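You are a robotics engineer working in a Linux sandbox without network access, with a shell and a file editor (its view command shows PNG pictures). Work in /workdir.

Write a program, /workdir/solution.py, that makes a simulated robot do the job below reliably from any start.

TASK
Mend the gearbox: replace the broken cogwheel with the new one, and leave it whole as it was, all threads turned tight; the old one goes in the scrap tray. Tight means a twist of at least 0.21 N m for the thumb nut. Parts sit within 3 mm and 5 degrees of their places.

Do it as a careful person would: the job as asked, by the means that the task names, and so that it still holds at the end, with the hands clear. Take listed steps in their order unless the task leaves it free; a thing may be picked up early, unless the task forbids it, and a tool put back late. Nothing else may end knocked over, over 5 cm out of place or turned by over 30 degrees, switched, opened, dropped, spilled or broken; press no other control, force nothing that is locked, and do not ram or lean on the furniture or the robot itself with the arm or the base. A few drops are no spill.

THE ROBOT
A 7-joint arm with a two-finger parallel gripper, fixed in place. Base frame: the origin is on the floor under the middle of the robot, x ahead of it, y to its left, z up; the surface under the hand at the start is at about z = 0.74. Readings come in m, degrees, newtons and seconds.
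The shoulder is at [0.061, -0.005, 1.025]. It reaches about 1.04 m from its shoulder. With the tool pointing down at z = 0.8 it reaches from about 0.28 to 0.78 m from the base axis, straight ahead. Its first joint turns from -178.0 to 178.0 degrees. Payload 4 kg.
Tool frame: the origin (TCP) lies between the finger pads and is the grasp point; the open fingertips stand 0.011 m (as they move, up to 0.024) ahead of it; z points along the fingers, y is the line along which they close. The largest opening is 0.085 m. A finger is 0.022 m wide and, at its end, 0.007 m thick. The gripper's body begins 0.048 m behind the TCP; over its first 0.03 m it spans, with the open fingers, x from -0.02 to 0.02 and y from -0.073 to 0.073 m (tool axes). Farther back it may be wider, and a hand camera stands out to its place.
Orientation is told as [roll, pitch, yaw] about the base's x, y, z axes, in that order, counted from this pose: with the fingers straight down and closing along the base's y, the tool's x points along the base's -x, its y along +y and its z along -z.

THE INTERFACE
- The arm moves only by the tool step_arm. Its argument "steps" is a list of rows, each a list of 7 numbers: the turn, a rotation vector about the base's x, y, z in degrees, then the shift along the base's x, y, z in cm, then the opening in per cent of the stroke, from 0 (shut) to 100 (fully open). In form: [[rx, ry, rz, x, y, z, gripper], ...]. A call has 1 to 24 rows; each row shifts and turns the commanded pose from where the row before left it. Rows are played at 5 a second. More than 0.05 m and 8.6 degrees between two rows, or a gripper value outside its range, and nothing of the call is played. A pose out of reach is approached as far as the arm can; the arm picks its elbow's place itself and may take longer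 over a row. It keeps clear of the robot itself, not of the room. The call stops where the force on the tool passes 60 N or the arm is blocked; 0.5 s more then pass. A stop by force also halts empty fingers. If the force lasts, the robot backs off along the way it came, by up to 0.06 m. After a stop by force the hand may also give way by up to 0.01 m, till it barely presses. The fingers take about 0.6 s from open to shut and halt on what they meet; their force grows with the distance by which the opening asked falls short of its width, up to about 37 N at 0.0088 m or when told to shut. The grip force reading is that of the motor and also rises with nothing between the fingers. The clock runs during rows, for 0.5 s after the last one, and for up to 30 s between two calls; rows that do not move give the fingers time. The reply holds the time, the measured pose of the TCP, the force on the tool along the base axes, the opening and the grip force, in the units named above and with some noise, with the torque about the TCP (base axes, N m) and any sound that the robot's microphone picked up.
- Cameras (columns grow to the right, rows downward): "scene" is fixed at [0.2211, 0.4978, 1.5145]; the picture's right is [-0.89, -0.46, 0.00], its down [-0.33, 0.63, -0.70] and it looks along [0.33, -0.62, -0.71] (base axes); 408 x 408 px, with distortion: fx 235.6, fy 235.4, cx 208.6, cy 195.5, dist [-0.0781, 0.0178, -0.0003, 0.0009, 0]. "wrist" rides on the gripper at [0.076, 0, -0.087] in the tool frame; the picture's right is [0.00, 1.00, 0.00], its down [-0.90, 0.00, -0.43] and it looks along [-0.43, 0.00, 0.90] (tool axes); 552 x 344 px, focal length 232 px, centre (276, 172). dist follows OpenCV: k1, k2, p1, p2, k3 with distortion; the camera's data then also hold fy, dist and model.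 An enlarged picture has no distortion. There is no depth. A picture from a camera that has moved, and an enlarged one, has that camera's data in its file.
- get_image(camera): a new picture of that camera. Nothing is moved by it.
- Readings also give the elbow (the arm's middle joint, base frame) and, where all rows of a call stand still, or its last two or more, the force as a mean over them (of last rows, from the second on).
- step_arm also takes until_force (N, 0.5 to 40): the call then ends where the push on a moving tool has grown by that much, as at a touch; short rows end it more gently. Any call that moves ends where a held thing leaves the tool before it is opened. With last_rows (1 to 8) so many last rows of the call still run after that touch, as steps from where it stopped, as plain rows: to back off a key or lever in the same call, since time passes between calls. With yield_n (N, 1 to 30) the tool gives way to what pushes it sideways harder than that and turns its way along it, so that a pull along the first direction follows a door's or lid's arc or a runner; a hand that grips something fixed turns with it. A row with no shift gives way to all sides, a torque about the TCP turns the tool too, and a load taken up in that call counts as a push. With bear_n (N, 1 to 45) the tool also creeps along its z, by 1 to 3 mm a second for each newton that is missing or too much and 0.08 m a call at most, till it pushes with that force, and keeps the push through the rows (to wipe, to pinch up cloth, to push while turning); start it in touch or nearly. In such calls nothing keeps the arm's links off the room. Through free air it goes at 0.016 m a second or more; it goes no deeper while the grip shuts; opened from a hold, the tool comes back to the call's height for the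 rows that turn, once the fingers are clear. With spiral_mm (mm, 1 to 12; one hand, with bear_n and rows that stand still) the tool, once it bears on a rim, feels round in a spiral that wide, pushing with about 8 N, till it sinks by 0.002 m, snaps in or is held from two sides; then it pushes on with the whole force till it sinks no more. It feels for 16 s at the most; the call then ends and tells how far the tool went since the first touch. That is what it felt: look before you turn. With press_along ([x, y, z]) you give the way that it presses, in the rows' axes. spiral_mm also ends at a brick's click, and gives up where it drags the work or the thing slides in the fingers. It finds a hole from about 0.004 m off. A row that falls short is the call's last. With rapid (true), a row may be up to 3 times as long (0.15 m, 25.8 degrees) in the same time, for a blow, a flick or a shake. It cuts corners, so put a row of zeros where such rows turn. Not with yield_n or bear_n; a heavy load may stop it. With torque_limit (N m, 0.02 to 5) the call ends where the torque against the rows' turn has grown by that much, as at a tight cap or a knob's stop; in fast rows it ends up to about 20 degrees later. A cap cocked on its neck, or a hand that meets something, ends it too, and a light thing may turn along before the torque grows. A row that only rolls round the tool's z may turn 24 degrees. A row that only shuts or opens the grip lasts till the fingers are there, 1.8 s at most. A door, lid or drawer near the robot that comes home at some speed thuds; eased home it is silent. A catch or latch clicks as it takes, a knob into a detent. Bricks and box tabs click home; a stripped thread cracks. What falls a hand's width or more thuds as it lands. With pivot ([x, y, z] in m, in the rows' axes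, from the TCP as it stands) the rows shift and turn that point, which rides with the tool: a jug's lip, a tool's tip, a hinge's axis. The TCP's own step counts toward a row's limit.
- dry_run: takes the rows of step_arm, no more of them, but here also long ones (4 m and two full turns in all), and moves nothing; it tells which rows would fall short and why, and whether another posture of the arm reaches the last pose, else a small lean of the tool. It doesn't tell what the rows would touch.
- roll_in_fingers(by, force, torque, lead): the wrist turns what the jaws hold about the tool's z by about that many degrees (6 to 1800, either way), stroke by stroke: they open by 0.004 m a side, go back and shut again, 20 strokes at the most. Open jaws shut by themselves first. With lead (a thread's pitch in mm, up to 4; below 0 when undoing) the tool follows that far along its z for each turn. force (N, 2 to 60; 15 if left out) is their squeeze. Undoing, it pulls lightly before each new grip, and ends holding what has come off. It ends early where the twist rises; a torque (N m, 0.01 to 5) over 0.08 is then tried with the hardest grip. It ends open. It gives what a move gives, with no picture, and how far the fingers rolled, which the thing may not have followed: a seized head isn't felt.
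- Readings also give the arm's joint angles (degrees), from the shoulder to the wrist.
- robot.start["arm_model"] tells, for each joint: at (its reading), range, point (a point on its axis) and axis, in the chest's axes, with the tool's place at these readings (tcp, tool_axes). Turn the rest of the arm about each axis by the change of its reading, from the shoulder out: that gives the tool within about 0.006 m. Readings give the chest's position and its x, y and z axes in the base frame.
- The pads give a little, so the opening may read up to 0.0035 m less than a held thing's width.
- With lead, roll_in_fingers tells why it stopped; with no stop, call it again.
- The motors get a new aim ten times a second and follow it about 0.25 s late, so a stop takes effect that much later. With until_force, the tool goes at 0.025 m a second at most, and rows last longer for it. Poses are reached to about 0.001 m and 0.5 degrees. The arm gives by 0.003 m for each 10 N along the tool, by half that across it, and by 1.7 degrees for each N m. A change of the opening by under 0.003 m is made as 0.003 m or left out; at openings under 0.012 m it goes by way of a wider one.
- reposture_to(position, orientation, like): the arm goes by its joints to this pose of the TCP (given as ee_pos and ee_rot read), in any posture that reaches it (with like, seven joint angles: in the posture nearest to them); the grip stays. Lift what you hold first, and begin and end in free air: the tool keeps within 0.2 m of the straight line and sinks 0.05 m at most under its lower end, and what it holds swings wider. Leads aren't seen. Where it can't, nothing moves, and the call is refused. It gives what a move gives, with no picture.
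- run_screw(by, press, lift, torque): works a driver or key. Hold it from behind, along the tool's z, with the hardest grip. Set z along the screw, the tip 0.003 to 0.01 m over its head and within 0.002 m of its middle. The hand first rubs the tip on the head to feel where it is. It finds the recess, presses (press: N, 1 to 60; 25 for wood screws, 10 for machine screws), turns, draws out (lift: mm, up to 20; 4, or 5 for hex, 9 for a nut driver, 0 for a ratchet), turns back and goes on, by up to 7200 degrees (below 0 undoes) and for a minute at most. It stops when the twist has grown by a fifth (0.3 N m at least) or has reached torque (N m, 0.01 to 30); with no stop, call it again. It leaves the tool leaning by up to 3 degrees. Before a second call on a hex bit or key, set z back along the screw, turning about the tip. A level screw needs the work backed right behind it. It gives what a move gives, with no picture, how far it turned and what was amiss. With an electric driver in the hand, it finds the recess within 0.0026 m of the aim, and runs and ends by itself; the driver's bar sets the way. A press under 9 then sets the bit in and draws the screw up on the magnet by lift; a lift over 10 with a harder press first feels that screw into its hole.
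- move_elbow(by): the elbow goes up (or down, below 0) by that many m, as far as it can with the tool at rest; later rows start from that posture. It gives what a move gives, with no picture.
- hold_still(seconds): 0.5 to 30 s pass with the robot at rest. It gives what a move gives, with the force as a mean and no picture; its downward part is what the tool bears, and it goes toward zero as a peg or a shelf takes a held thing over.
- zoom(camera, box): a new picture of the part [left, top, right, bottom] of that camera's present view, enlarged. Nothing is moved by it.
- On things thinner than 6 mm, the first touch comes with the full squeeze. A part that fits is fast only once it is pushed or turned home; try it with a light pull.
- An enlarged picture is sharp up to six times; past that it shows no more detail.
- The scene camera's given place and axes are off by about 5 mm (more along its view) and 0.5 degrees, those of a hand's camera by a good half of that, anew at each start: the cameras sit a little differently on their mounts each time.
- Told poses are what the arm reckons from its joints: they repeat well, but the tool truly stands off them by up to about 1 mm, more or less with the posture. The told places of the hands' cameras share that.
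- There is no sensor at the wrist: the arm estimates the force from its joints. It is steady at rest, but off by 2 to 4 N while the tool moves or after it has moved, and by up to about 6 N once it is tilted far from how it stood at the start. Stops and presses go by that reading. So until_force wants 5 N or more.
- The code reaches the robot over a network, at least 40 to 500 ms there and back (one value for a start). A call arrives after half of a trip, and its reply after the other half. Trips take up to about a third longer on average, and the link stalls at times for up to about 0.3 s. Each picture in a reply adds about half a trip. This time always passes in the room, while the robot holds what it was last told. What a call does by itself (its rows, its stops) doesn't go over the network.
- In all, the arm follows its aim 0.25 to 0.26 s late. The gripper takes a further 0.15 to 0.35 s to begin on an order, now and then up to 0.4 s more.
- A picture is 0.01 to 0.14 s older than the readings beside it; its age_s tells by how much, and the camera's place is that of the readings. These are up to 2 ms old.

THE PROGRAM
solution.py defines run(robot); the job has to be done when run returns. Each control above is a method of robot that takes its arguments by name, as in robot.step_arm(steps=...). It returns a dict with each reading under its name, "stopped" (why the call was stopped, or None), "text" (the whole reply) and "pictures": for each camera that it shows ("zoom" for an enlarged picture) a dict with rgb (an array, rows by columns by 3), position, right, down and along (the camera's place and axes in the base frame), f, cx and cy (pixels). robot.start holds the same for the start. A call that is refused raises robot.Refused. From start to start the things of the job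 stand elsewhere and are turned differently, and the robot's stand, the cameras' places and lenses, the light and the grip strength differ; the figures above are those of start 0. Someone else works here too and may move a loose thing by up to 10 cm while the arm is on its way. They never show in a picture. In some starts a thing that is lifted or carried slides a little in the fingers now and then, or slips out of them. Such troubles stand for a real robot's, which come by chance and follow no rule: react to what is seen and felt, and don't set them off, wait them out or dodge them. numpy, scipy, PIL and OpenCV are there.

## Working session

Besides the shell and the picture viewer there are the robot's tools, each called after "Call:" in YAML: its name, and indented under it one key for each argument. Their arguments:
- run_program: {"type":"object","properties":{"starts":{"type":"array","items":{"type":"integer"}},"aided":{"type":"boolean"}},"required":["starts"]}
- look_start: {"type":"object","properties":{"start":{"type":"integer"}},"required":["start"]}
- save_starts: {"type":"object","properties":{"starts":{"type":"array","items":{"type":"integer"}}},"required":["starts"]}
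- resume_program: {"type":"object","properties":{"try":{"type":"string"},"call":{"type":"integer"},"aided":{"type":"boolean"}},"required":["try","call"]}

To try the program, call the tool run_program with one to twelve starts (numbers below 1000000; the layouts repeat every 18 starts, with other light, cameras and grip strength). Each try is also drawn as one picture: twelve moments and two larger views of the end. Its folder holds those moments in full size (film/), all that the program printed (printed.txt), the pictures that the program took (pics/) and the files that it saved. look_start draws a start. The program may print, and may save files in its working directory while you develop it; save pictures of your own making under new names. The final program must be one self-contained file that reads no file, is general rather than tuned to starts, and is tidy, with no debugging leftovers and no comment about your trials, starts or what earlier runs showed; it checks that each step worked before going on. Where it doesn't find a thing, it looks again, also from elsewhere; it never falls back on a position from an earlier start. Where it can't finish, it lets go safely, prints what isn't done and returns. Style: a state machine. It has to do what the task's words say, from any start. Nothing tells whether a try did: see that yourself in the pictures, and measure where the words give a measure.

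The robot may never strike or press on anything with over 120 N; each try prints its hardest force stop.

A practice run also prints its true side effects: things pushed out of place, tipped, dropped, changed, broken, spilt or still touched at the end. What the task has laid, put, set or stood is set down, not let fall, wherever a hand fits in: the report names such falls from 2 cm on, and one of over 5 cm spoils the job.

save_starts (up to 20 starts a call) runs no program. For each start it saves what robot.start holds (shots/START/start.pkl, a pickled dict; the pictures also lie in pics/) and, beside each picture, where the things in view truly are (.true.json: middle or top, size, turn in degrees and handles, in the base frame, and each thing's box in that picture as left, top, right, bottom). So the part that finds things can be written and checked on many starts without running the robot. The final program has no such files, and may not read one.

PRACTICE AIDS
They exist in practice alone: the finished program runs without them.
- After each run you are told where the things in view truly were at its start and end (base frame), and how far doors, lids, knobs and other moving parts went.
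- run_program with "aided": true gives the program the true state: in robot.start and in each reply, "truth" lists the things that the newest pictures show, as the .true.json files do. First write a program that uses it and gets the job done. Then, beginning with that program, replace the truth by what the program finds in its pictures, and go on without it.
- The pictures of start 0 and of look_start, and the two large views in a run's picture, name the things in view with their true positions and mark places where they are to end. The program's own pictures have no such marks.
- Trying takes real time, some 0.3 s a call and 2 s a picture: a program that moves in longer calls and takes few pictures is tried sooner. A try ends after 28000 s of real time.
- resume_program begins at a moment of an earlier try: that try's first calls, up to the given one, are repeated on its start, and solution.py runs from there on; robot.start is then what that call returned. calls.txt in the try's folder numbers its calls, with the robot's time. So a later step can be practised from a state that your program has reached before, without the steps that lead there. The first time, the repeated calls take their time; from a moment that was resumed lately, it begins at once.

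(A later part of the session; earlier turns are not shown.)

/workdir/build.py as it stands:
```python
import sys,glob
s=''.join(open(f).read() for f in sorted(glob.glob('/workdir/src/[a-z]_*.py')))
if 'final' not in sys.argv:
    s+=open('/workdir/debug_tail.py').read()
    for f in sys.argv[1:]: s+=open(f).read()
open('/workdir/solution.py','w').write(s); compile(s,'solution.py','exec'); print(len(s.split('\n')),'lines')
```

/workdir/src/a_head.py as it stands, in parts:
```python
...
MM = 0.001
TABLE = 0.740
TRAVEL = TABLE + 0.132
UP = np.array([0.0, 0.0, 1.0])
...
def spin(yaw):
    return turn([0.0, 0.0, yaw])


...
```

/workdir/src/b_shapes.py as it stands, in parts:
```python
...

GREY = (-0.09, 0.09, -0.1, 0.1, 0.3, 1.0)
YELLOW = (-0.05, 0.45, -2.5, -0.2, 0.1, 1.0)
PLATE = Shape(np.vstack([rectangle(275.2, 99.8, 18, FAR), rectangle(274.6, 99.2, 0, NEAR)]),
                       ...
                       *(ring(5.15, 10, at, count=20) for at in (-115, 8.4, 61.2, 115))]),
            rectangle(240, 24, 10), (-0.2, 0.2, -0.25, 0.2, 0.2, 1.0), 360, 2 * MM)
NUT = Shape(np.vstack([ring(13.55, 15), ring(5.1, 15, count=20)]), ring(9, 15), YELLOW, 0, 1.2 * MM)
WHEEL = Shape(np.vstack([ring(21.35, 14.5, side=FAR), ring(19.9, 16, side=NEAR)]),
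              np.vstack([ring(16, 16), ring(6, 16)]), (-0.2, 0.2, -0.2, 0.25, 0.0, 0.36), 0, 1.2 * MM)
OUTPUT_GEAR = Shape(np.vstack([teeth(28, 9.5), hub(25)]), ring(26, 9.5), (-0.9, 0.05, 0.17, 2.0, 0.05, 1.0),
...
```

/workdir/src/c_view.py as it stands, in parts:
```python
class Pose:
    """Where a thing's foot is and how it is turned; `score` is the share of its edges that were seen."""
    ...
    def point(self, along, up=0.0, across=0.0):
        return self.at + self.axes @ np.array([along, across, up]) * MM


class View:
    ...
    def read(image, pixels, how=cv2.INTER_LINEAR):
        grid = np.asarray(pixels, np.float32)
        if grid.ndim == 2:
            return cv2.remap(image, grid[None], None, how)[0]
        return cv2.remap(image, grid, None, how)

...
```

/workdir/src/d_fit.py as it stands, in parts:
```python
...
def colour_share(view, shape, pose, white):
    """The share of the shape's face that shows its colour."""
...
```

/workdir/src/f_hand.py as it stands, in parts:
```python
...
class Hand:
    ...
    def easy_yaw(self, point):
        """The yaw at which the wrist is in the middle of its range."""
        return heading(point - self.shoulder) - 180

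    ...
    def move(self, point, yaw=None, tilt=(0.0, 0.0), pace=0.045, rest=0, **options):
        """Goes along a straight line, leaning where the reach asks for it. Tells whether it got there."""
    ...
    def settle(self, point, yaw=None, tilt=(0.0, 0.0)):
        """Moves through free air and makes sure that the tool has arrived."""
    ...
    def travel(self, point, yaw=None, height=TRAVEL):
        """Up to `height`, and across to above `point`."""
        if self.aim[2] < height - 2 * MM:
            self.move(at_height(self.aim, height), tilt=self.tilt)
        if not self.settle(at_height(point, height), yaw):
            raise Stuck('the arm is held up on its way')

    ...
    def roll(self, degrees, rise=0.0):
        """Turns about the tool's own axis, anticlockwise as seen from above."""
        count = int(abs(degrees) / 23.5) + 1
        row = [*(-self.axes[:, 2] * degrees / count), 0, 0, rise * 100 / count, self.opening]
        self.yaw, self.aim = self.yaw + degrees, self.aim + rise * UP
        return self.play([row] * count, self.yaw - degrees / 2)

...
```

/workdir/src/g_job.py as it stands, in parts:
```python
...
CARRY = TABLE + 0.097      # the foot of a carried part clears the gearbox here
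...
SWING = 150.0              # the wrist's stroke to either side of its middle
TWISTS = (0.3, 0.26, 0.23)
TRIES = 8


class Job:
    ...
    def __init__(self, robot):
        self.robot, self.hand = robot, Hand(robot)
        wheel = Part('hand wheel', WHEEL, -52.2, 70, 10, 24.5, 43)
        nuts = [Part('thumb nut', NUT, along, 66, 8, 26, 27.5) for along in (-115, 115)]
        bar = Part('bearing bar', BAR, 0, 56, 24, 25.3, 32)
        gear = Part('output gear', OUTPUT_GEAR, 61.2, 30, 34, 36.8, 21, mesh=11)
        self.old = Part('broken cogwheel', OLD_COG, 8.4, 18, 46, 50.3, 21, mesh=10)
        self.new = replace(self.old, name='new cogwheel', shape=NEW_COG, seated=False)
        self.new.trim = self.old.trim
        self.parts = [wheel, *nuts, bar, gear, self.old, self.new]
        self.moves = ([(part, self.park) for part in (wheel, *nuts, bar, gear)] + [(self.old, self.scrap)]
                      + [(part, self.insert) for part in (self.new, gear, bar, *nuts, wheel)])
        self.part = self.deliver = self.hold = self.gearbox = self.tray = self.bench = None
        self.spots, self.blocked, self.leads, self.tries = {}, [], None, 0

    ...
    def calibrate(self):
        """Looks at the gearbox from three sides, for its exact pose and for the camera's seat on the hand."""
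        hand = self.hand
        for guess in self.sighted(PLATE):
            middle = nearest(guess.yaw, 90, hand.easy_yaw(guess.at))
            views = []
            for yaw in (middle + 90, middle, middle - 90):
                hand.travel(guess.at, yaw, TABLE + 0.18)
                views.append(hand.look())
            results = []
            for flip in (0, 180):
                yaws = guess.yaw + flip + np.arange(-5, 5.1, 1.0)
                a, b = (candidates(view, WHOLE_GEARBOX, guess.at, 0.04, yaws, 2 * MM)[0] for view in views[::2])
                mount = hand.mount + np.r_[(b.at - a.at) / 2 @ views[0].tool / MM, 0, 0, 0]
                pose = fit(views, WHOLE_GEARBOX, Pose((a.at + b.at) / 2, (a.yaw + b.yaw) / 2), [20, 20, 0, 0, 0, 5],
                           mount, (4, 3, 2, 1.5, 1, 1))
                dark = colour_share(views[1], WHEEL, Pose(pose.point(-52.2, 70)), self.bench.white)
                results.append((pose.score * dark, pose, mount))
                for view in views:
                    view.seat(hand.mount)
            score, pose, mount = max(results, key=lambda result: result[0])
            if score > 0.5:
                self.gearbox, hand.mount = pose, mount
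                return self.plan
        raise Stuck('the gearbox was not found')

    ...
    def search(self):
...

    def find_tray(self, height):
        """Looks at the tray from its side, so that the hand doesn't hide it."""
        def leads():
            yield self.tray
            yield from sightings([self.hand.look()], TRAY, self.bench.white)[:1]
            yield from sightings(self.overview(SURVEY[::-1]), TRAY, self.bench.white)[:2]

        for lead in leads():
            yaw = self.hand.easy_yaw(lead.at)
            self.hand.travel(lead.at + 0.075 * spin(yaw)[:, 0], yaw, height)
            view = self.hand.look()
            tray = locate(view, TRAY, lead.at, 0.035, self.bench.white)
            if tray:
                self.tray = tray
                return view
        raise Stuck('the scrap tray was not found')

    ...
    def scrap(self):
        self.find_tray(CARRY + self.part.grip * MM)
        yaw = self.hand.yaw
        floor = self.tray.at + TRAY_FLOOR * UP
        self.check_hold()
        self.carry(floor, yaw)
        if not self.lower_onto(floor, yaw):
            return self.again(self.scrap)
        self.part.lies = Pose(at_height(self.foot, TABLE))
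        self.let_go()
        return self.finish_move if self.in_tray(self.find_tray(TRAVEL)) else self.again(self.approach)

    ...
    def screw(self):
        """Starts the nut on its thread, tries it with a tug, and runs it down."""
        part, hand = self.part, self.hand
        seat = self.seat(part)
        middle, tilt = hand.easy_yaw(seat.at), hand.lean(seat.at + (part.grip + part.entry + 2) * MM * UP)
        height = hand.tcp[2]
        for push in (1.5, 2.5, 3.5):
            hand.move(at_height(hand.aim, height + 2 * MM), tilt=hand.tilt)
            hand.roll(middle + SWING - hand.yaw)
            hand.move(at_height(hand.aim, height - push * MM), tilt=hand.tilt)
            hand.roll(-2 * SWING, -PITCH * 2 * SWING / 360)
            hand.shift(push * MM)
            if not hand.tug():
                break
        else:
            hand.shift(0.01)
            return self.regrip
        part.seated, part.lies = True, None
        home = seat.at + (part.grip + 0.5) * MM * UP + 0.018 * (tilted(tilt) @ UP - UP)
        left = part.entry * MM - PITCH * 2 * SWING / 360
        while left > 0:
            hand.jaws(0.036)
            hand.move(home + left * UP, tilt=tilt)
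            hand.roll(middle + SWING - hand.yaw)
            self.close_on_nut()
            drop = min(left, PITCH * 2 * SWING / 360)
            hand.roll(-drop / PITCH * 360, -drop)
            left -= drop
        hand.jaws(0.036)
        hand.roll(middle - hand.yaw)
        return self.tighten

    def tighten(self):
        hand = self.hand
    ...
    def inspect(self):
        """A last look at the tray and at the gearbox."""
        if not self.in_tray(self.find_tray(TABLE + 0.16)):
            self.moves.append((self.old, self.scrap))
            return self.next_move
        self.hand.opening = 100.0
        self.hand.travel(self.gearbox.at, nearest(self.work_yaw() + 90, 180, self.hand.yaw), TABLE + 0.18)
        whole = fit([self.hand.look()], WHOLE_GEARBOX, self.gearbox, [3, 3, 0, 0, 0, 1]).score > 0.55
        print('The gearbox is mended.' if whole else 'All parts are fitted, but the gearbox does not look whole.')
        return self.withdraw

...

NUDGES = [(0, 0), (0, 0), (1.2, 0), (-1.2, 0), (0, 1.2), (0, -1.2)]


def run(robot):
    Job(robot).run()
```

View /workdir/v/a.png

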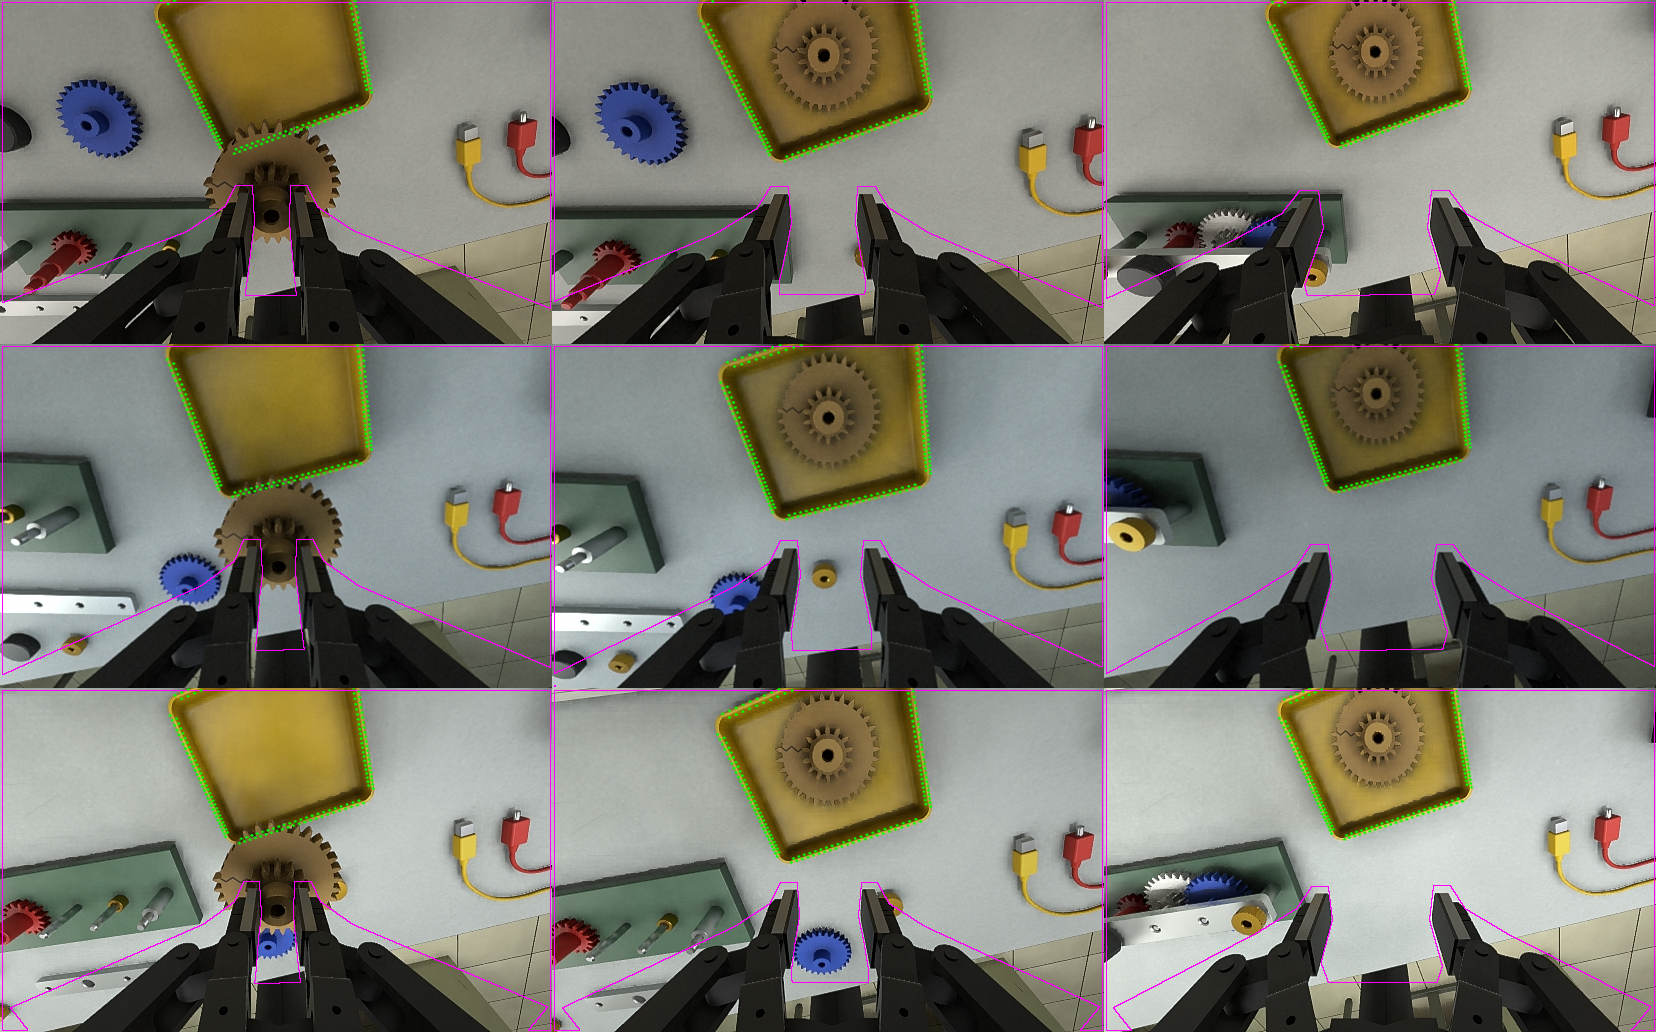

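```bash
cd /workdir && grep -E "^    #(34[2-9]|35[0-3]) " runs/017_start0/log.txt | cut -c1-170; cat > solution.py <<'EOF'
import numpy as np
def run(robot):
    def go(rows,tag,**k):
        r=robot.step_arm(steps=rows,**k)
        print(tag,r['ee_pos'],r['ee_rot'][2],'F',r['wrist_force'],'T',r['ft_torque'],r['width'],r['gripper_force'],r['stopped'] or '',[l for l in r['text'].split('\n') if 'sound' in l or 'hear' in l])
        return r
    def yaw():
        r=robot.get_image(camera='wrist'); print('   ',[(t['centre'],t['yaw']) for t in r['truth'] if t['name']=='thumb nut' and t['centre'][2]>0.8])
    go([[0,0,0,0,0,0.45,48],[0]*6+[48],[0]*6+[48]],'up'); yaw()
    go([[0]*6+[0]],'shut')
    for k in range(5): go([[0,0,-1.5,0,0,0,0],[0]*7,[0]*7],'cw')
    go([[0,0,-8,0,0,0,0],[0]*7,[0]*7],'cw8')
    yaw()
    go([[0]*6+[48]],'open'); go([[0]*6+[0]],'shut')
    for k in range(8): go([[0,0,1.5,0,0,0,0],[0]*7,[0]*7],'ccw')
    yaw()
    for k in range(5): go([[0,0,8,0,0,0,0],[0]*7,[0]*7],'ccw8')
    yaw()
EOF
```

```text
    #342 13 573.0 [0.5741, 0.1252, 0.8328] e [0.3, 0.3, -1.4] [0.0, 0.2, -16.1] F [-0.0, -1.0, 0.0] w 0.0366 0.1 j [-64.0, 84.0, 110.0] 
    #343 1 574.2 [0.5741, 0.1245, 0.8323] e [0.3, -0.4, -1.9] [-0.3, 0.2, -16.3] F [-0.0, -3.0, 2.0] w 0.0278 36.5 j [-64.0, 84.0, 110.0] 
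    #344 13 579.0 [0.5741, 0.1249, 0.8315] e [0.3, 0.0, -1.7] [-0.1, 0.0, 43.1] F [-3.0, -5.0, 2.0] w 0.0278 36.7 j [71.0, 88.0, -108.0] 
    #345 1 580.2 [0.5743, 0.1257, 0.8317] e [0.5, 0.8, -1.5] [-0.1, 0.0, 43.7] F [-1.0, -2.0, 1.0] w 0.0363 0.1 j [70.0, 88.0, -107.0] 
    #346 1 581.1 [0.574, 0.1254, 0.8313] e [0.2, 0.5, -1.9] [-0.1, 0.0, 43.7] F [-1.0, -2.0, 1.0] w 0.0363 0.1 j [70.0, 88.0, -107.0] 
    #347 13 585.9 [0.574, 0.1256, 0.8313] e [0.2, 0.7, -1.9] [0.0, 0.0, -16.3] F [0.0, -1.0, 1.0] w 0.0363 0.1 j [-64.0, 85.0, 110.0] 
    #348 1 587.2 [0.5739, 0.1246, 0.8311] e [0.1, -0.3, -2.1] [-0.5, 0.2, -16.4] F [-1.0, -4.0, 0.0] w 0.0266 36.7 j [-64.0, 84.0, 110.0] 
    #349 9 590.4 [0.5726, 0.1258, 0.8301] e [-1.2, 0.9, -2.4] [-0.2, 0.0, 139.6] F [-3.0, -4.0, 1.0] w 0.0281 36.6 j [54.0, 88.0, -19.0] 
    #350 1 591.7 [0.574, 0.1252, 0.8302] e [0.2, 0.3, -2.3] [-0.3, 0.0, 139.5] F [0.0, -1.0, 2.0] w 0.0363 0.0 j [54.0, 88.0, -19.0] 
    #351 3 593.0 [0.5745, 0.126, 0.831] e [0.7, 1.1, -1.5] [-0.1, 0.2, -166.3] F [-0.0, -2.0, 1.0] w 0.0363 0.1 j [14.0, 87.0, 9.0] 
    #352 roll_in_fingers 605.3 [0.5743, 0.1249, 0.8302] e [0.5, 0.0, -2.3] [0.1, 0.0, -165.5] F [0.0, -2.0, 2.0] w 0.0407 0.0 j [13.0, 87.0, 10.0] ['fingers rolled: 0.0',
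    #353 1 606.2 [0.5743, 0.1249, 0.8301] e [0.0, 0.0, -0.1] [0.1, 0.0, -165.5] F [0.0, -2.0, 2.0] w 0.0407 0.0 j [13.0, 87.0, 10.0] 
```

Call:
resume_program:
  try: "017_start0"
  call: 352
  aided: true

```text
start 0: the program ran to its end; ended at 636 s after 27 calls; force stops 0; side effects: drive nut is still touched; picture: runs/018_start0/film.png
truly, at the start (base frame, m): gearbox base middle [0.534, 0.016, 0.777], turned -110.0 degrees; pinion gear middle [0.552, 0.065, 0.789], turned -110.0 degrees; cogwheel middle [0.624, 0.259, 0.758], turned 69.0 degrees; output gear middle [0.513, -0.041, 0.782], turned -110.0 degrees; bearing bar middle [0.534, 0.016, 0.801], turned -110.0 degrees; thumb nut middle [0.574, 0.124, 0.813], turned -110.0 degrees; thumb nut middle [0.495, -0.092, 0.813], turned -110.0 degrees; hand wheel middle [0.552, 0.065, 0.818], turned -110.0 degrees; broken cogwheel middle [0.532, 0.008, 0.777], turned -110.0 degrees; scrap tray top [0.658, -0.22, 0.744], turned -90.0 degrees; scrap tray middle [0.658, -0.22, 0.755], turned -90.0 degrees
truly, at the end (base frame, m): gearbox base middle [0.534, 0.016, 0.777], turned -110.0 degrees; pinion gear middle [0.553, 0.065, 0.789], turned -109.0 degrees; cogwheel middle [0.532, 0.008, 0.777], turned 69.0 degrees; output gear middle [0.514, -0.041, 0.782], turned -110.0 degrees; bearing bar middle [0.535, 0.017, 0.801], turned -110.0 degrees; thumb nut middle [0.574, 0.124, 0.813], turned -127.0 degrees; thumb nut middle [0.445, -0.194, 0.747], turned 8.0 degrees; hand wheel middle [0.692, 0.05, 0.748], turned -110.0 degrees; broken cogwheel middle [0.661, -0.222, 0.762], turned 159.0 degrees; scrap tray top [0.658, -0.22, 0.744], turned -90.0 degrees; leaflet middle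 [0.872, 0.037, 0.873], turned -82.0 degrees; scrap tray middle [0.658, -0.22, 0.755], turned -90.0 degrees
up [0.5744, 0.1248, 0.8347] -165.5 F [-0.6, -0.8, 0.8] T [0.04, -0.19, -0.11] 0.0407 0.0  []
    [([0.574, 0.124, 0.813], -127.0)]
shut [0.5745, 0.1248, 0.8349] -165.5 F [-0.3, -1.1, 0.8] T [0.24, -0.17, -0.1] 0.0266 36.7  []
cw [0.5745, 0.1248, 0.8348] -166.2 F [0.4, -1.4, 1.4] T [0.27, -0.12, 0.2] 0.0266 36.9  []
cw [0.5745, 0.1248, 0.8348] -167.8 F [-0.6, -1.2, 0.5] T [0.35, -0.22, 0.21] 0.0274 36.7  []
cw [0.5746, 0.1247, 0.8348] -169.3 F [-0.4, -0.7, 0.7] T [0.2, -0.13, 0.31] 0.0274 36.3  []
cw [0.5746, 0.1247, 0.8348] -170.8 F [-1.1, -2.1, 0.1] T [0.08, -0.21, 0.2] 0.0274 37.3  []
cw [0.5747, 0.1247, 0.8347] -172.4 F [-0.4, -2.2, 0.5] T [0.46, -0.25, 0.08] 0.0278 36.1  []
cw8 [0.5747, 0.1246, 0.8347] 179.4 F [-0.2, -2.2, 0.5] T [0.4, -0.14, 0.15] 0.0281 37.2  []
    [([0.574, 0.124, 0.813], -129.0)]
open [0.5748, 0.1247, 0.8347] 178.8 F [-0.3, -1.7, 0.6] T [0.34, 0.04, -0.04] 0.0407 0.0  []
shut [0.5748, 0.1246, 0.8347] 178.8 F [-0.6, -1.9, 0.7] T [0.55, -0.02, -0.08] 0.0281 36.0  []
ccw [0.5747, 0.1246, 0.8347] -179.8 F [-1.1, -0.5, 1.1] T [0.34, -0.16, 0.14] 0.0281 36.8  []
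ccw [0.5747, 0.1247, 0.8346] -178.4 F [-1.8, 0.0, 0.4] T [-0.21, -0.23, 0.0] 0.0281 36.8  []
ccw [0.5747, 0.1247, 0.8346] -176.8 F [-2.3, -0.9, 1.1] T [0.05, -0.37, -0.04] 0.0278 37.1  []
ccw [0.5747, 0.1248, 0.8346] -175.3 F [-1.7, -0.3, 0.8] T [0.16, -0.35, 0.02] 0.0278 36.4  []
ccw [0.5746, 0.1248, 0.8346] -173.7 F [-0.6, -0.2, 0.7] T [-0.12, -0.1, -0.13] 0.0278 37.1  []
ccw [0.5746, 0.1248, 0.8345] -171.9 F [-0.8, -0.9, 1.2] T [0.22, -0.09, 0.08] 0.0278 37.7  []
ccw [0.5747, 0.1247, 0.8345] -170.5 F [1.1, -1.7, 1.2] T [0.17, 0.05, -0.08] 0.0274 37.0  []
ccw [0.5745, 0.1248, 0.8345] -169.0 F [0.6, -2.4, 0.5] T [0.24, 0.1, 0.02] 0.0274 36.9  []
    [([0.574, 0.124, 0.813], -128.0)]
ccw8 [0.5744, 0.1248, 0.8345] -161.7 F [-1.1, -0.8, 1.9] T [0.31, -0.2, -0.5] 0.0266 36.7  []
ccw8 [0.5742, 0.1248, 0.8344] -153.4 F [-0.9, -1.0, 1.9] T [0.21, 0.02, -0.29] 0.0278 36.5  []
ccw8 [0.575, 0.1254, 0.8343] -145.1 F [0.1, -0.4, 0.2] T [0.09, -0.16, -0.19] 0.0281 37.1  []
ccw8 [0.5743, 0.1254, 0.8343] -137.2 F [-1.8, -1.8, -0.4] T [-0.02, -0.27, -0.23] 0.0278 37.0  []
ccw8 [0.5745, 0.1255, 0.8346] -129.0 F [-3.0, 0.8, 0.8] T [0.3, -0.29, -0.04] 0.0266 36.7  []
    [([0.574, 0.124, 0.813], -127.0)]
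```

```bash
cd /workdir && python3 - <<'EOF'
import re
def sub(f,a,b,n=1):
    s=open(f).read(); assert s.count(a)>=1,(f,a); open(f,'w').write(s.replace(a,b))
B='src/b_shapes.py'; G='src/g_job.py'
sub(B,"(-0.2, 0.2, -0.2, 0.25, 0.0, 0.36)","(-0.2, 0.2, -0.2, 0.25, 0.0, 0.48)")
sub(B,"GREY = (-0.09, 0.09, -0.1, 0.1, 0.3, 1.0)","GREY = (-0.09, 0.09, -0.1, 0.1, 0.3, 1.1)")
sub(B,"-0.2, 0.1, 1.0)","-0.2, 0.1, 1.1)")
sub(B,"(-0.2, 0.2, -0.25, 0.2, 0.2, 1.0)","(-0.2, 0.2, -0.25, 0.2, 0.2, 1.1)")
sub(G,"""                dark = colour_share(views[1], WHEEL, Pose(pose.point(-52.2, 70)), self.bench.white)
                results.append((pose.score * dark, pose, mount))
""","""                dark = max(colour_share(view, WHEEL, Pose(pose.point(-52.2, 70)), self.bench.white) for view in views)
                results.append((pose.score * (dark > 0.5), pose, mount))
""")
sub(G,"if score > 0.5:","if score > 0.65:")
sub(G,"""            yaw = self.hand.easy_yaw(lead.at)
            self.hand.travel(lead.at + 0.075 * spin(yaw)[:, 0], yaw, height)
""","""            yaw = self.hand.easy_yaw(lead.at)
            side = np.sign((self.gearbox.at - lead.at) @ spin(yaw)[:, 1])
            self.hand.travel(lead.at + spin(yaw) @ [0.04, 0.11 * side, 0], yaw, CARRY + self.old.grip * MM)
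""")
sub(G,"def find_tray(self, height):","def find_tray(self):")
sub(G,"self.find_tray(CARRY + self.part.grip * MM)","self.find_tray()")
sub(G,"self.find_tray(TRAVEL)","self.find_tray()")
sub(G,"self.find_tray(TABLE + 0.16)","self.find_tray()")
sub(G,"""            hand.move(home + left * UP, tilt=tilt)
            hand.roll(middle + SWING - hand.yaw)
""","""            hand.roll(middle + SWING - hand.yaw)
            hand.settle(home + left * UP, tilt=tilt)
""")
sub(G,"(part.grip + 0.5) * MM * UP + 0.018","(part.grip + 1.5) * MM * UP + 0.018")
sub(G,"""        hand.roll(middle - hand.yaw)
        return self.tighten
""","""        hand.roll(middle - hand.yaw)
        hand.settle(home, tilt=tilt)
        return self.tighten
""")
sub(G,"""NUDGES = [(0, 0), (0, 0), (1.2, 0), (-1.2, 0), (0, 1.2), (0, -1.2)]


""","")
sub(G,"TRIES = 8\n","NUDGES = [(0, 0), (0, 0), (1.2, 0), (-1.2, 0), (0, 1.2), (0, -1.2)]\nTRIES = 8\n")
sub(G,"self.tray = self.bench = None","self.tray = self.bench = self.views = None")
EOF
cat > brief.py <<'EOF'
import sys,re
def brief(run,full=False):
    L=open(f'/workdir/runs/{run}/log.txt').read().split('\n'); out=[]; seen={}
    for l in L:
        if l.startswith('=='):
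            w=l.split(); st=w[1]; i=w.index('call'); part=' '.join(w[2:i-1]); out.append([st,part,w[i-1],w[i+1],' '.join(w[i+2:]),[]])
        elif out and l.strip():
            t=l.strip()
            if t.startswith('locate'):
                m=re.search(r"'s', ([\d.]+)",t); out[-1][5].append('s'+m.group(1) if m else 'sNone')
            elif t.startswith('hold'): out[-1][5].append(t.replace('hold ','H').replace(' ',''))
            elif t.startswith('gearbox'): out[-1][5].append(t)
            elif t.startswith('sightings'): out[-1][5].append(t.replace(' ',''))
            elif t.startswith('#'):
                for k in ('left the tool','thud','crack','out of reach','blocked','passed','Refused','fingers rolled'):
                    if k in t: out[-1][5].append(t.split()[0]+':'+(k if k!='fingers rolled' else re.search(r"rolled: ([-\d.]+)",t).group(0)+('' if 'rose to the torque' in t else ' NOTIGHT')))
    return out
if __name__=='__main__':
    full='-f' in sys.argv
    for run in [a for a in sys.argv[1:] if a[0]!='-']:
        o=brief(run.replace('runs/','')); print('#####',run,o[-1][2],'s',o[-1][3],'calls')
        odd=0
        for k,(st,part,t,c,x,ev) in enumerate(o):
            low=[e for e in ev if re.fullmatch(r's(None|0\.[0-6]\d?|0\.0)',e)]
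            holds=[e for e in ev if e.startswith('H')]
            big=[h for h in holds if 'False' in h or max(abs(float(v)) for v in re.findall(r'-?\d+\.\d',h)[:2]+re.findall(r'-?\d+\.\d',h)[3:])>3]
            flag=st in('search','recover','regrip','give_up','calibrate') or (low and st not in('scrap','inspect')) or len(holds)>1 or big or any(e[0]=='#' and ('rolled' not in e or 'NOT' in e) for e in ev) or (k and o[k-1][0]==st) or (st=='approach' and k and o[k-1][0]=='grasp')
            if flag or full: print(' ',st,part,t,'#'+c,x,' '.join(ev)[:260])
EOF
python3 build.py && python3 brief.py 017_start0 017_start3 017_start11
```

```text
1212 lines
##### 017_start0 785.5 s 453 calls
  calibrate None 19.3 #9  sightings[([0.532,0.024,0.74],0.31),([0.84,-0.028,0.74],0.1),([0.832,-0.12,0.74],0.08)] gearbox [0.5347, 0.0166, 0.74] 250.17 0.89 mount [-3.64, 2.21, 3.39, -0.16, -0.04, -0.06]
##### 017_start3 900.0 s 479 calls
  calibrate None 17.6 #12  sightings[([0.708,0.164,0.74],0.23)] gearbox [0.7034, 0.1664, 0.74] 252.78 0.83 mount [4.38, -1.8, 0.6, -0.17, -0.04, 0.04]
  lift new cogwheel 456.2 #244  #245:left the tool
  recover new cogwheel 457.8 #245  
  search new cogwheel 459.5 #246  sightings[([0.533,0.408,0.74],0.69)]
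##### 017_start11 912.1 s 472 calls
  calibrate None 19.1 #9  sightings[([0.632,0.056,0.74],0.36),([0.852,-0.132,0.74],0.18),([0.856,-0.04,0.74],0.11)] gearbox [0.631, 0.0575, 0.74] 261.47 0.87 mount [5.57, -0.99, -3.23, -0.1, -0.22, 0.02]
```

Call:
run_program:
  starts: [17,1,2,4,5,6,7,8,9,10,12,100]
  aided: true

```text
start 17: the program ran to its end; ended at 1041 s after 539 calls; force stops 0; side effects: none; picture: runs/019_start17/film.png
truly, at the start (base frame, m): gearbox base middle [0.684, 0.027, 0.777], turned -75.0 degrees; pinion gear middle [0.67, 0.078, 0.789], turned -75.0 degrees; cogwheel middle [0.652, 0.314, 0.758], turned 14.0 degrees; output gear middle [0.699, -0.032, 0.782], turned -75.0 degrees; bearing bar middle [0.684, 0.027, 0.801], turned -75.0 degrees; thumb nut middle [0.654, 0.139, 0.813], turned -75.0 degrees; thumb nut middle [0.713, -0.084, 0.813], turned -75.0 degrees; hand wheel middle [0.67, 0.078, 0.818], turned -75.0 degrees; broken cogwheel middle [0.686, 0.019, 0.777], turned -75.0 degrees; scrap tray top [0.808, -0.22, 0.744], turned -90.0 degrees
truly, at the end (base frame, m): gearbox base middle [0.684, 0.029, 0.777], turned -75.0 degrees; pinion gear middle [0.671, 0.079, 0.789], turned -74.0 degrees; cogwheel middle [0.686, 0.02, 0.777], turned -166.0 degrees; output gear middle [0.699, -0.031, 0.782], turned -68.0 degrees; bearing bar middle [0.684, 0.029, 0.801], turned -75.0 degrees; thumb nut middle [0.655, 0.14, 0.813], turned 39.0 degrees; thumb nut middle [0.713, -0.083, 0.813], turned -28.0 degrees; hand wheel middle [0.671, 0.079, 0.818], turned -76.0 degrees; broken cogwheel middle [0.803, -0.22, 0.762], turned -16.0 degrees; scrap tray top [0.808, -0.22, 0.744], turned -90.0 degrees
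The gearbox is mended.

start 1: the program ran to its end; ended at 891 s after 488 calls; force stops 0; side effects: none; picture: runs/019_start1/film.png
truly, at the start (base frame, m): gearbox base middle [0.628, 0.011, 0.777], turned -75.0 degrees; pinion gear middle [0.614, 0.061, 0.789], turned -75.0 degrees; cogwheel middle [0.538, 0.36, 0.758], turned 121.0 degrees; output gear middle [0.644, -0.048, 0.782], turned -75.0 degrees; bearing bar middle [0.628, 0.011, 0.801], turned -75.0 degrees; thumb nut middle [0.597, 0.122, 0.813], turned -75.0 degrees; thumb nut middle [0.659, -0.1, 0.813], turned -75.0 degrees; hand wheel middle [0.614, 0.061, 0.818], turned -75.0 degrees; broken cogwheel middle [0.63, 0.003, 0.777], turned -75.0 degrees; scrap tray top [0.708, -0.27, 0.744], turned -90.0 degrees
truly, at the end (base frame, m): gearbox base middle [0.628, 0.011, 0.777], turned -75.0 degrees; pinion gear middle [0.614, 0.061, 0.789], turned -74.0 degrees; cogwheel middle [0.63, 0.003, 0.777], turned -52.0 degrees; output gear middle [0.644, -0.048, 0.782], turned -75.0 degrees; bearing bar middle [0.628, 0.011, 0.801], turned -75.0 degrees; thumb nut middle [0.597, 0.122, 0.813], turned 42.0 degrees; thumb nut middle [0.658, -0.1, 0.813], turned 31.0 degrees; hand wheel middle [0.614, 0.061, 0.818], turned -74.0 degrees; broken cogwheel middle [0.711, -0.27, 0.762], turned -23.0 degrees; scrap tray top [0.708, -0.27, 0.744], turned -90.0 degrees
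The gearbox is mended.

start 2: the program ran to its end; ended at 970 s after 532 calls; force stops 0; side effects: none; picture: runs/019_start2/film.png
truly, at the start (base frame, m): gearbox base middle [0.678, -0.038, 0.777], turned -85.0 degrees; pinion gear middle [0.674, 0.014, 0.789], turned -85.0 degrees; cogwheel middle [0.59, 0.225, 0.758], turned 108.0 degrees; output gear middle [0.684, -0.099, 0.782], turned -85.0 degrees; bearing bar middle [0.678, -0.038, 0.801], turned -85.0 degrees; thumb nut middle [0.668, 0.077, 0.813], turned -85.0 degrees; thumb nut middle [0.688, -0.152, 0.813], turned -85.0 degrees; hand wheel middle [0.674, 0.014, 0.818], turned -85.0 degrees; broken cogwheel middle [0.679, -0.046, 0.777], turned -85.0 degrees; scrap tray top [0.758, -0.32, 0.744], turned -90.0 degrees
truly, at the end (base frame, m): gearbox base middle [0.678, -0.038, 0.777], turned -85.0 degrees; pinion gear middle [0.673, 0.014, 0.789], turned -90.0 degrees; cogwheel middle [0.679, -0.046, 0.777], turned -70.0 degrees; output gear middle [0.683, -0.099, 0.782], turned -81.0 degrees; bearing bar middle [0.678, -0.038, 0.801], turned -85.0 degrees; thumb nut middle [0.668, 0.077, 0.813], turned 39.0 degrees; thumb nut middle [0.688, -0.152, 0.813], turned 58.0 degrees; hand wheel middle [0.673, 0.014, 0.818], turned -84.0 degrees; broken cogwheel middle [0.755, -0.319, 0.762], turned -24.0 degrees; scrap tray top [0.758, -0.32, 0.744], turned -90.0 degrees
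The gearbox is mended.

start 4: the program ran to its end; ended at 835 s after 472 calls; force stops 0; side effects: none; picture: runs/019_start4/film.png
truly, at the start (base frame, m): gearbox base middle [0.631, -0.059, 0.777], turned -125.0 degrees; pinion gear middle [0.661, -0.016, 0.789], turned -125.0 degrees; cogwheel middle [0.614, 0.322, 0.758], turned -2.0 degrees; output gear middle [0.596, -0.109, 0.782], turned -125.0 degrees; bearing bar middle [0.631, -0.059, 0.801], turned -125.0 degrees; thumb nut middle [0.697, 0.036, 0.813], turned -125.0 degrees; thumb nut middle [0.566, -0.153, 0.813], turned -125.0 degrees; hand wheel middle [0.661, -0.016, 0.818], turned -125.0 degrees; broken cogwheel middle [0.626, -0.066, 0.777], turned -125.0 degrees; scrap tray top [0.758, -0.32, 0.744], turned -90.0 degrees; yellow plug middle [0.615, -0.48, 0.747], turned -90.0 degrees; red plug middle [0.614, -0.53, 0.747], turned -90.0 degrees
truly, at the end (base frame, m): gearbox base middle [0.631, -0.058, 0.777], turned -125.0 degrees; pinion gear middle [0.661, -0.016, 0.789], turned -123.0 degrees; cogwheel middle [0.627, -0.065, 0.777], turned -2.0 degrees; output gear middle [0.596, -0.109, 0.782], turned -121.0 degrees; bearing bar middle [0.631, -0.059, 0.801], turned -125.0 degrees; thumb nut middle [0.697, 0.036, 0.813], turned -137.0 degrees; thumb nut middle [0.566, -0.153, 0.813], turned -153.0 degrees; hand wheel middle [0.661, -0.016, 0.818], turned -124.0 degrees; broken cogwheel middle [0.756, -0.319, 0.762], turned 155.0 degrees; scrap tray top [0.758, -0.32, 0.744], turned -90.0 degrees
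The gearbox is mended.

start 5: the program ran to its end; ended at 840 s after 482 calls; force stops 0; side effects: none; picture: runs/019_start5/film.png
truly, at the start (base frame, m): gearbox base middle [0.58, -0.206, 0.777], turned -73.0 degrees; cogwheel middle [0.668, 0.106, 0.758], turned 173.0 degrees; output gear middle [0.598, -0.265, 0.782], turned -73.0 degrees; bearing bar middle [0.58, -0.206, 0.801], turned -73.0 degrees; thumb nut middle [0.546, -0.097, 0.813], turned -73.0 degrees; thumb nut middle [0.614, -0.316, 0.813], turned -73.0 degrees; hand wheel middle [0.565, -0.157, 0.818], turned -73.0 degrees; broken cogwheel middle [0.582, -0.214, 0.777], turned -73.0 degrees; scrap tray top [0.758, -0.32, 0.744], turned -90.0 degrees; yellow plug middle [0.615, -0.48, 0.747], turned -90.0 degrees
truly, at the end (base frame, m): gearbox base middle [0.58, -0.206, 0.777], turned -73.0 degrees; pinion gear middle [0.565, -0.156, 0.789], turned -69.0 degrees; cogwheel middle [0.582, -0.214, 0.777], turned 173.0 degrees; output gear middle [0.598, -0.264, 0.782], turned -66.0 degrees; bearing bar middle [0.58, -0.206, 0.801], turned -73.0 degrees; thumb nut middle [0.546, -0.096, 0.813], turned 27.0 degrees; thumb nut middle [0.614, -0.316, 0.813], turned 5.0 degrees; hand wheel middle [0.565, -0.156, 0.818], turned -72.0 degrees; broken cogwheel middle [0.757, -0.319, 0.762], turned -24.0 degrees; scrap tray top [0.758, -0.32, 0.744], turned -90.0 degrees
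The gearbox is mended.

start 6: the program ran to its end; ended at 788 s after 480 calls; force stops 0; side effects: none; picture: runs/019_start6/film.png
truly, at the start (base frame, m): gearbox base middle [0.555, -0.008, 0.777], turned -78.0 degrees; pinion gear middle [0.545, 0.043, 0.789], turned -78.0 degrees; cogwheel middle [0.716, 0.167, 0.758], turned 18.0 degrees; output gear middle [0.568, -0.068, 0.782], turned -78.0 degrees; bearing bar middle [0.555, -0.008, 0.801], turned -78.0 degrees; thumb nut middle [0.532, 0.104, 0.813], turned -78.0 degrees; thumb nut middle [0.578, -0.121, 0.813], turned -78.0 degrees; hand wheel middle [0.545, 0.043, 0.818], turned -78.0 degrees; broken cogwheel middle [0.557, -0.017, 0.777], turned -78.0 degrees; scrap tray top [0.708, -0.27, 0.744], turned -90.0 degrees; scrap tray middle [0.708, -0.27, 0.755], turned -90.0 degrees
truly, at the end (base frame, m): gearbox base middle [0.555, -0.009, 0.777], turned -78.0 degrees; pinion gear middle [0.544, 0.042, 0.789], turned -77.0 degrees; cogwheel middle [0.557, -0.017, 0.777], turned -158.0 degrees; output gear middle [0.567, -0.069, 0.782], turned -78.0 degrees; bearing bar middle [0.555, -0.009, 0.801], turned -79.0 degrees; thumb nut middle [0.532, 0.104, 0.813], turned 63.0 degrees; thumb nut middle [0.578, -0.122, 0.813], turned 20.0 degrees; hand wheel middle [0.544, 0.042, 0.818], turned -79.0 degrees; broken cogwheel middle [0.711, -0.271, 0.762], turned -23.0 degrees; scrap tray top [0.708, -0.27, 0.744], turned -90.0 degrees
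The gearbox is mended.

start 7: the program ran to its end; ended at 772 s after 465 calls; force stops 0; side effects: none; picture: runs/019_start7/film.png
truly, at the start (base frame, m): gearbox base middle [0.582, 0.103, 0.777], turned -130.0 degrees; pinion gear middle [0.616, 0.143, 0.789], turned -130.0 degrees; cogwheel middle [0.623, 0.338, 0.758], turned 66.0 degrees; output gear middle [0.543, 0.056, 0.782], turned -130.0 degrees; bearing bar middle [0.582, 0.103, 0.801], turned -130.0 degrees; thumb nut middle [0.656, 0.191, 0.813], turned -130.0 degrees; thumb nut middle [0.508, 0.015, 0.813], turned -130.0 degrees; hand wheel middle [0.616, 0.143, 0.818], turned -130.0 degrees; broken cogwheel middle [0.577, 0.096, 0.777], turned -130.0 degrees; scrap tray top [0.658, -0.17, 0.744], turned -90.0 degrees; leaflet middle [0.834, 0.155, 0.873], turned -93.0 degrees
truly, at the end (base frame, m): gearbox base middle [0.582, 0.103, 0.777], turned -130.0 degrees; pinion gear middle [0.616, 0.143, 0.789], turned -131.0 degrees; cogwheel middle [0.577, 0.096, 0.777], turned 74.0 degrees; output gear middle [0.543, 0.056, 0.782], turned -130.0 degrees; bearing bar middle [0.583, 0.103, 0.801], turned -130.0 degrees; thumb nut middle [0.657, 0.191, 0.813], turned -132.0 degrees; thumb nut middle [0.508, 0.015, 0.813], turned -141.0 degrees; hand wheel middle [0.616, 0.143, 0.818], turned -130.0 degrees; broken cogwheel middle [0.666, -0.169, 0.762], turned 164.0 degrees; scrap tray top [0.658, -0.17, 0.744], turned -90.0 degrees; scrap tray middle [0.658, -0.17, 0.755], turned -90.0 degrees; leaflet middle [0.834, 0.155, 0.873], turned -93.0 degrees
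The gearbox is mended.

start 8: the program ran to its end; ended at 462 s after 268 calls; force stops 0; side effects: none; picture: runs/019_start8/film.png
truly, at the start (base frame, m): gearbox base middle [0.686, -0.003, 0.777], turned -72.0 degrees; pinion gear middle [0.67, 0.047, 0.789], turned -72.0 degrees; cogwheel middle [0.561, 0.254, 0.758], turned 123.0 degrees; output gear middle [0.705, -0.061, 0.782], turned -72.0 degrees; bearing bar middle [0.686, -0.003, 0.801], turned -72.0 degrees; thumb nut middle [0.651, 0.107, 0.813], turned -72.0 degrees; thumb nut middle [0.722, -0.112, 0.813], turned -72.0 degrees; hand wheel middle [0.67, 0.047, 0.818], turned -72.0 degrees; broken cogwheel middle [0.689, -0.011, 0.777], turned -72.0 degrees; scrap tray top [0.758, -0.27, 0.744], turned -90.0 degrees; yellow plug middle [0.616, -0.43, 0.747], turned -90.0 degrees; red plug middle [0.614, -0.48, 0.747], turned -90.0 degrees; scrap tray middle [0.758, -0.27, 0.755], turned -90.0 degrees
truly, at the end (base frame, m): gearbox base middle [0.686, -0.003, 0.777], turned -72.0 degrees; pinion gear middle [0.67, 0.047, 0.789], turned -72.0 degrees; spacer ring middle [0.705, -0.061, 0.764], turned -72.0 degrees; cogwheel middle [0.561, 0.254, 0.758], turned 123.0 degrees; output gear middle [0.602, -0.322, 0.752], turned -72.0 degrees; bearing bar middle [0.574, -0.121, 0.745], turned -72.0 degrees; thumb nut middle [0.628, 0.353, 0.747], turned 49.0 degrees; thumb nut middle [0.529, -0.224, 0.747], turned -141.0 degrees; hand wheel middle [0.685, 0.226, 0.748], turned 108.0 degrees; broken cogwheel middle [0.689, -0.011, 0.777], turned -72.0 degrees; scrap tray top [0.758, -0.27, 0.744], turned -90.0 degrees
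Not finished: the broken cogwheel was not found.
Not done: scrap the broken cogwheel.
Not done: insert the new cogwheel.
Not done: insert the output gear.
Not done: insert the bearing bar.
Not done: insert the thumb nut.
Not done: insert the thumb nut.
Not done: insert the hand wheel.

start 9: the program ran to its end; ended at 849 s after 469 calls; force stops 0; side effects: none; picture: runs/019_start9/film.png
truly, at the start (base frame, m): gearbox base middle [0.62, 0.039, 0.777], turned -53.0 degrees; pinion gear middle [0.588, 0.08, 0.789], turned -53.0 degrees; cogwheel middle [0.568, 0.319, 0.758], turned 117.0 degrees; output gear middle [0.657, -0.01, 0.782], turned -53.0 degrees; bearing bar middle [0.62, 0.039, 0.801], turned -53.0 degrees; thumb nut middle [0.55, 0.13, 0.813], turned -53.0 degrees; thumb nut middle [0.69, -0.053, 0.813], turned -53.0 degrees; hand wheel middle [0.588, 0.08, 0.818], turned -53.0 degrees; broken cogwheel middle [0.625, 0.032, 0.777], turned -53.0 degrees; scrap tray top [0.658, -0.22, 0.744], turned -90.0 degrees
truly, at the end (base frame, m): gearbox base middle [0.619, 0.038, 0.777], turned -53.0 degrees; pinion gear middle [0.588, 0.08, 0.789], turned -56.0 degrees; cogwheel middle [0.625, 0.032, 0.777], turned 118.0 degrees; output gear middle [0.657, -0.01, 0.782], turned -48.0 degrees; bearing bar middle [0.62, 0.038, 0.801], turned -53.0 degrees; thumb nut middle [0.55, 0.13, 0.813], turned 50.0 degrees; thumb nut middle [0.689, -0.053, 0.813], turned 31.0 degrees; hand wheel middle [0.588, 0.08, 0.818], turned -53.0 degrees; broken cogwheel middle [0.661, -0.221, 0.762], turned -21.0 degrees; scrap tray top [0.658, -0.22, 0.744], turned -90.0 degrees; scrap tray middle [0.658, -0.22, 0.755], turned -90.0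 degrees
The gearbox is mended.

start 10: the program ran to its end; ended at 615 s after 402 calls; force stops 0; side effects: none; picture: runs/019_start10/film.png
truly, at the start (base frame, m): gearbox base middle [0.588, 0.158, 0.777], turned -163.0 degrees; pinion gear middle [0.638, 0.172, 0.789], turned -163.0 degrees; cogwheel middle [0.562, 0.493, 0.758], turned -42.0 degrees; output gear middle [0.529, 0.14, 0.782], turned -163.0 degrees; bearing bar middle [0.588, 0.158, 0.801], turned -163.0 degrees; thumb nut middle [0.698, 0.19, 0.813], turned -163.0 degrees; thumb nut middle [0.477, 0.125, 0.813], turned -163.0 degrees; hand wheel middle [0.638, 0.172, 0.818], turned -163.0 degrees; broken cogwheel middle [0.58, 0.155, 0.777], turned -163.0 degrees; scrap tray top [0.658, -0.12, 0.744], turned -90.0 degrees
truly, at the end (base frame, m): gearbox base middle [0.588, 0.158, 0.777], turned -163.0 degrees; pinion gear middle [0.637, 0.173, 0.789], turned -164.0 degrees; cogwheel middle [0.58, 0.155, 0.777], turned -38.0 degrees; output gear middle [0.529, 0.14, 0.782], turned -162.0 degrees; bearing bar middle [0.588, 0.158, 0.801], turned -163.0 degrees; thumb nut middle [0.511, 0.373, 0.747], turned 136.0 degrees; thumb nut middle [0.447, -0.098, 0.747], turned 135.0 degrees; hand wheel middle [0.687, 0.041, 0.748], turned -163.0 degrees; broken cogwheel middle [0.658, -0.121, 0.762], turned 169.0 degrees; scrap tray top [0.658, -0.12, 0.744], turned -90.0 degrees; scrap tray middle [0.658, -0.12, 0.755], turned -90.0 degrees; yellow plug middle [0.515, -0.28, 0.747], turned -90.0 degrees; red plug middle [0.514, -0.33, 0.747], turned -90.0 degrees
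Not finished: too many tries with the thumb nut.
Not done: insert the thumb nut.
Not done: insert the thumb nut.
Not done: insert the hand wheel.

start 12: the program ran to its end; ended at 783 s after 464 calls; force stops 0; side effects: none; picture: runs/019_start12/film.png
truly, at the start (base frame, m): gearbox base middle [0.564, 0.073, 0.777], turned -151.0 degrees; pinion gear middle [0.609, 0.099, 0.789], turned -151.0 degrees; cogwheel middle [0.642, 0.422, 0.758], turned 5.0 degrees; output gear middle [0.511, 0.043, 0.782], turned -151.0 degrees; bearing bar middle [0.564, 0.073, 0.801], turned -151.0 degrees; thumb nut middle [0.664, 0.13, 0.813], turned -151.0 degrees; thumb nut middle [0.464, 0.017, 0.813], turned -151.0 degrees; hand wheel middle [0.609, 0.099, 0.818], turned -151.0 degrees; broken cogwheel middle [0.557, 0.069, 0.777], turned -151.0 degrees; scrap tray top [0.658, -0.17, 0.744], turned -90.0 degrees; yellow plug middle [0.515, -0.33, 0.747], turned -90.0 degrees; red plug middle [0.514, -0.38, 0.747], turned -90.0 degrees; scrap tray middle [0.658, -0.17, 0.755], turned -90.0 degrees
truly, at the end (base frame, m): gearbox base middle [0.564, 0.073, 0.777], turned -151.0 degrees; pinion gear middle [0.609, 0.099, 0.789], turned -151.0 degrees; cogwheel middle [0.556, 0.069, 0.777], turned 6.0 degrees; output gear middle [0.51, 0.043, 0.782], turned -151.0 degrees; bearing bar middle [0.564, 0.074, 0.801], turned -151.0 degrees; thumb nut middle [0.664, 0.13, 0.813], turned -128.0 degrees; thumb nut middle [0.463, 0.017, 0.813], turned -150.0 degrees; hand wheel middle [0.609, 0.099, 0.818], turned -151.0 degrees; broken cogwheel middle [0.664, -0.158, 0.762], turned 165.0 degrees; scrap tray top [0.658, -0.17, 0.744], turned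 -90.0 degrees; scrap tray middle [0.658, -0.17, 0.755], turned -90.0 degrees; leaflet middle [0.849, 0.119, 0.873], turned -91.0 degrees
The gearbox is mended.

start 100: the program ran to its end; ended at 933 s after 489 calls; force stops 0; side effects: none; picture: runs/019_start100/film.png
truly, at the start (base frame, m): gearbox base middle [0.588, 0.158, 0.777], turned -163.0 degrees; pinion gear middle [0.638, 0.172, 0.789], turned -163.0 degrees; cogwheel middle [0.562, 0.493, 0.758], turned -42.0 degrees; output gear middle [0.529, 0.14, 0.782], turned -163.0 degrees; bearing bar middle [0.588, 0.158, 0.801], turned -163.0 degrees; thumb nut middle [0.698, 0.19, 0.813], turned -163.0 degrees; thumb nut middle [0.477, 0.125, 0.813], turned -163.0 degrees; hand wheel middle [0.638, 0.172, 0.818], turned -163.0 degrees; broken cogwheel middle [0.58, 0.155, 0.777], turned -163.0 degrees; scrap tray top [0.658, -0.12, 0.744], turned -90.0 degrees; yellow plug middle [0.515, -0.28, 0.747], turned -90.0 degrees; red plug middle [0.514, -0.33, 0.747], turned -90.0 degrees
truly, at the end (base frame, m): gearbox base middle [0.588, 0.159, 0.777], turned -163.0 degrees; pinion gear middle [0.638, 0.174, 0.789], turned -165.0 degrees; cogwheel middle [0.58, 0.157, 0.777], turned -49.0 degrees; output gear middle [0.529, 0.141, 0.782], turned -155.0 degrees; bearing bar middle [0.588, 0.159, 0.801], turned -163.0 degrees; thumb nut middle [0.698, 0.192, 0.813], turned 151.0 degrees; thumb nut middle [0.478, 0.125, 0.813], turned -127.0 degrees; hand wheel middle [0.638, 0.174, 0.818], turned -163.0 degrees; broken cogwheel middle [0.662, -0.121, 0.762], turned 168.0 degrees; scrap tray top [0.658, -0.12, 0.744], turned -90.0 degrees; scrap tray middle [0.658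, -0.12, 0.755], turned -90.0 degrees; yellow plug middle [0.515, -0.28, 0.747], turned -90.0 degrees
The gearbox is mended.
```

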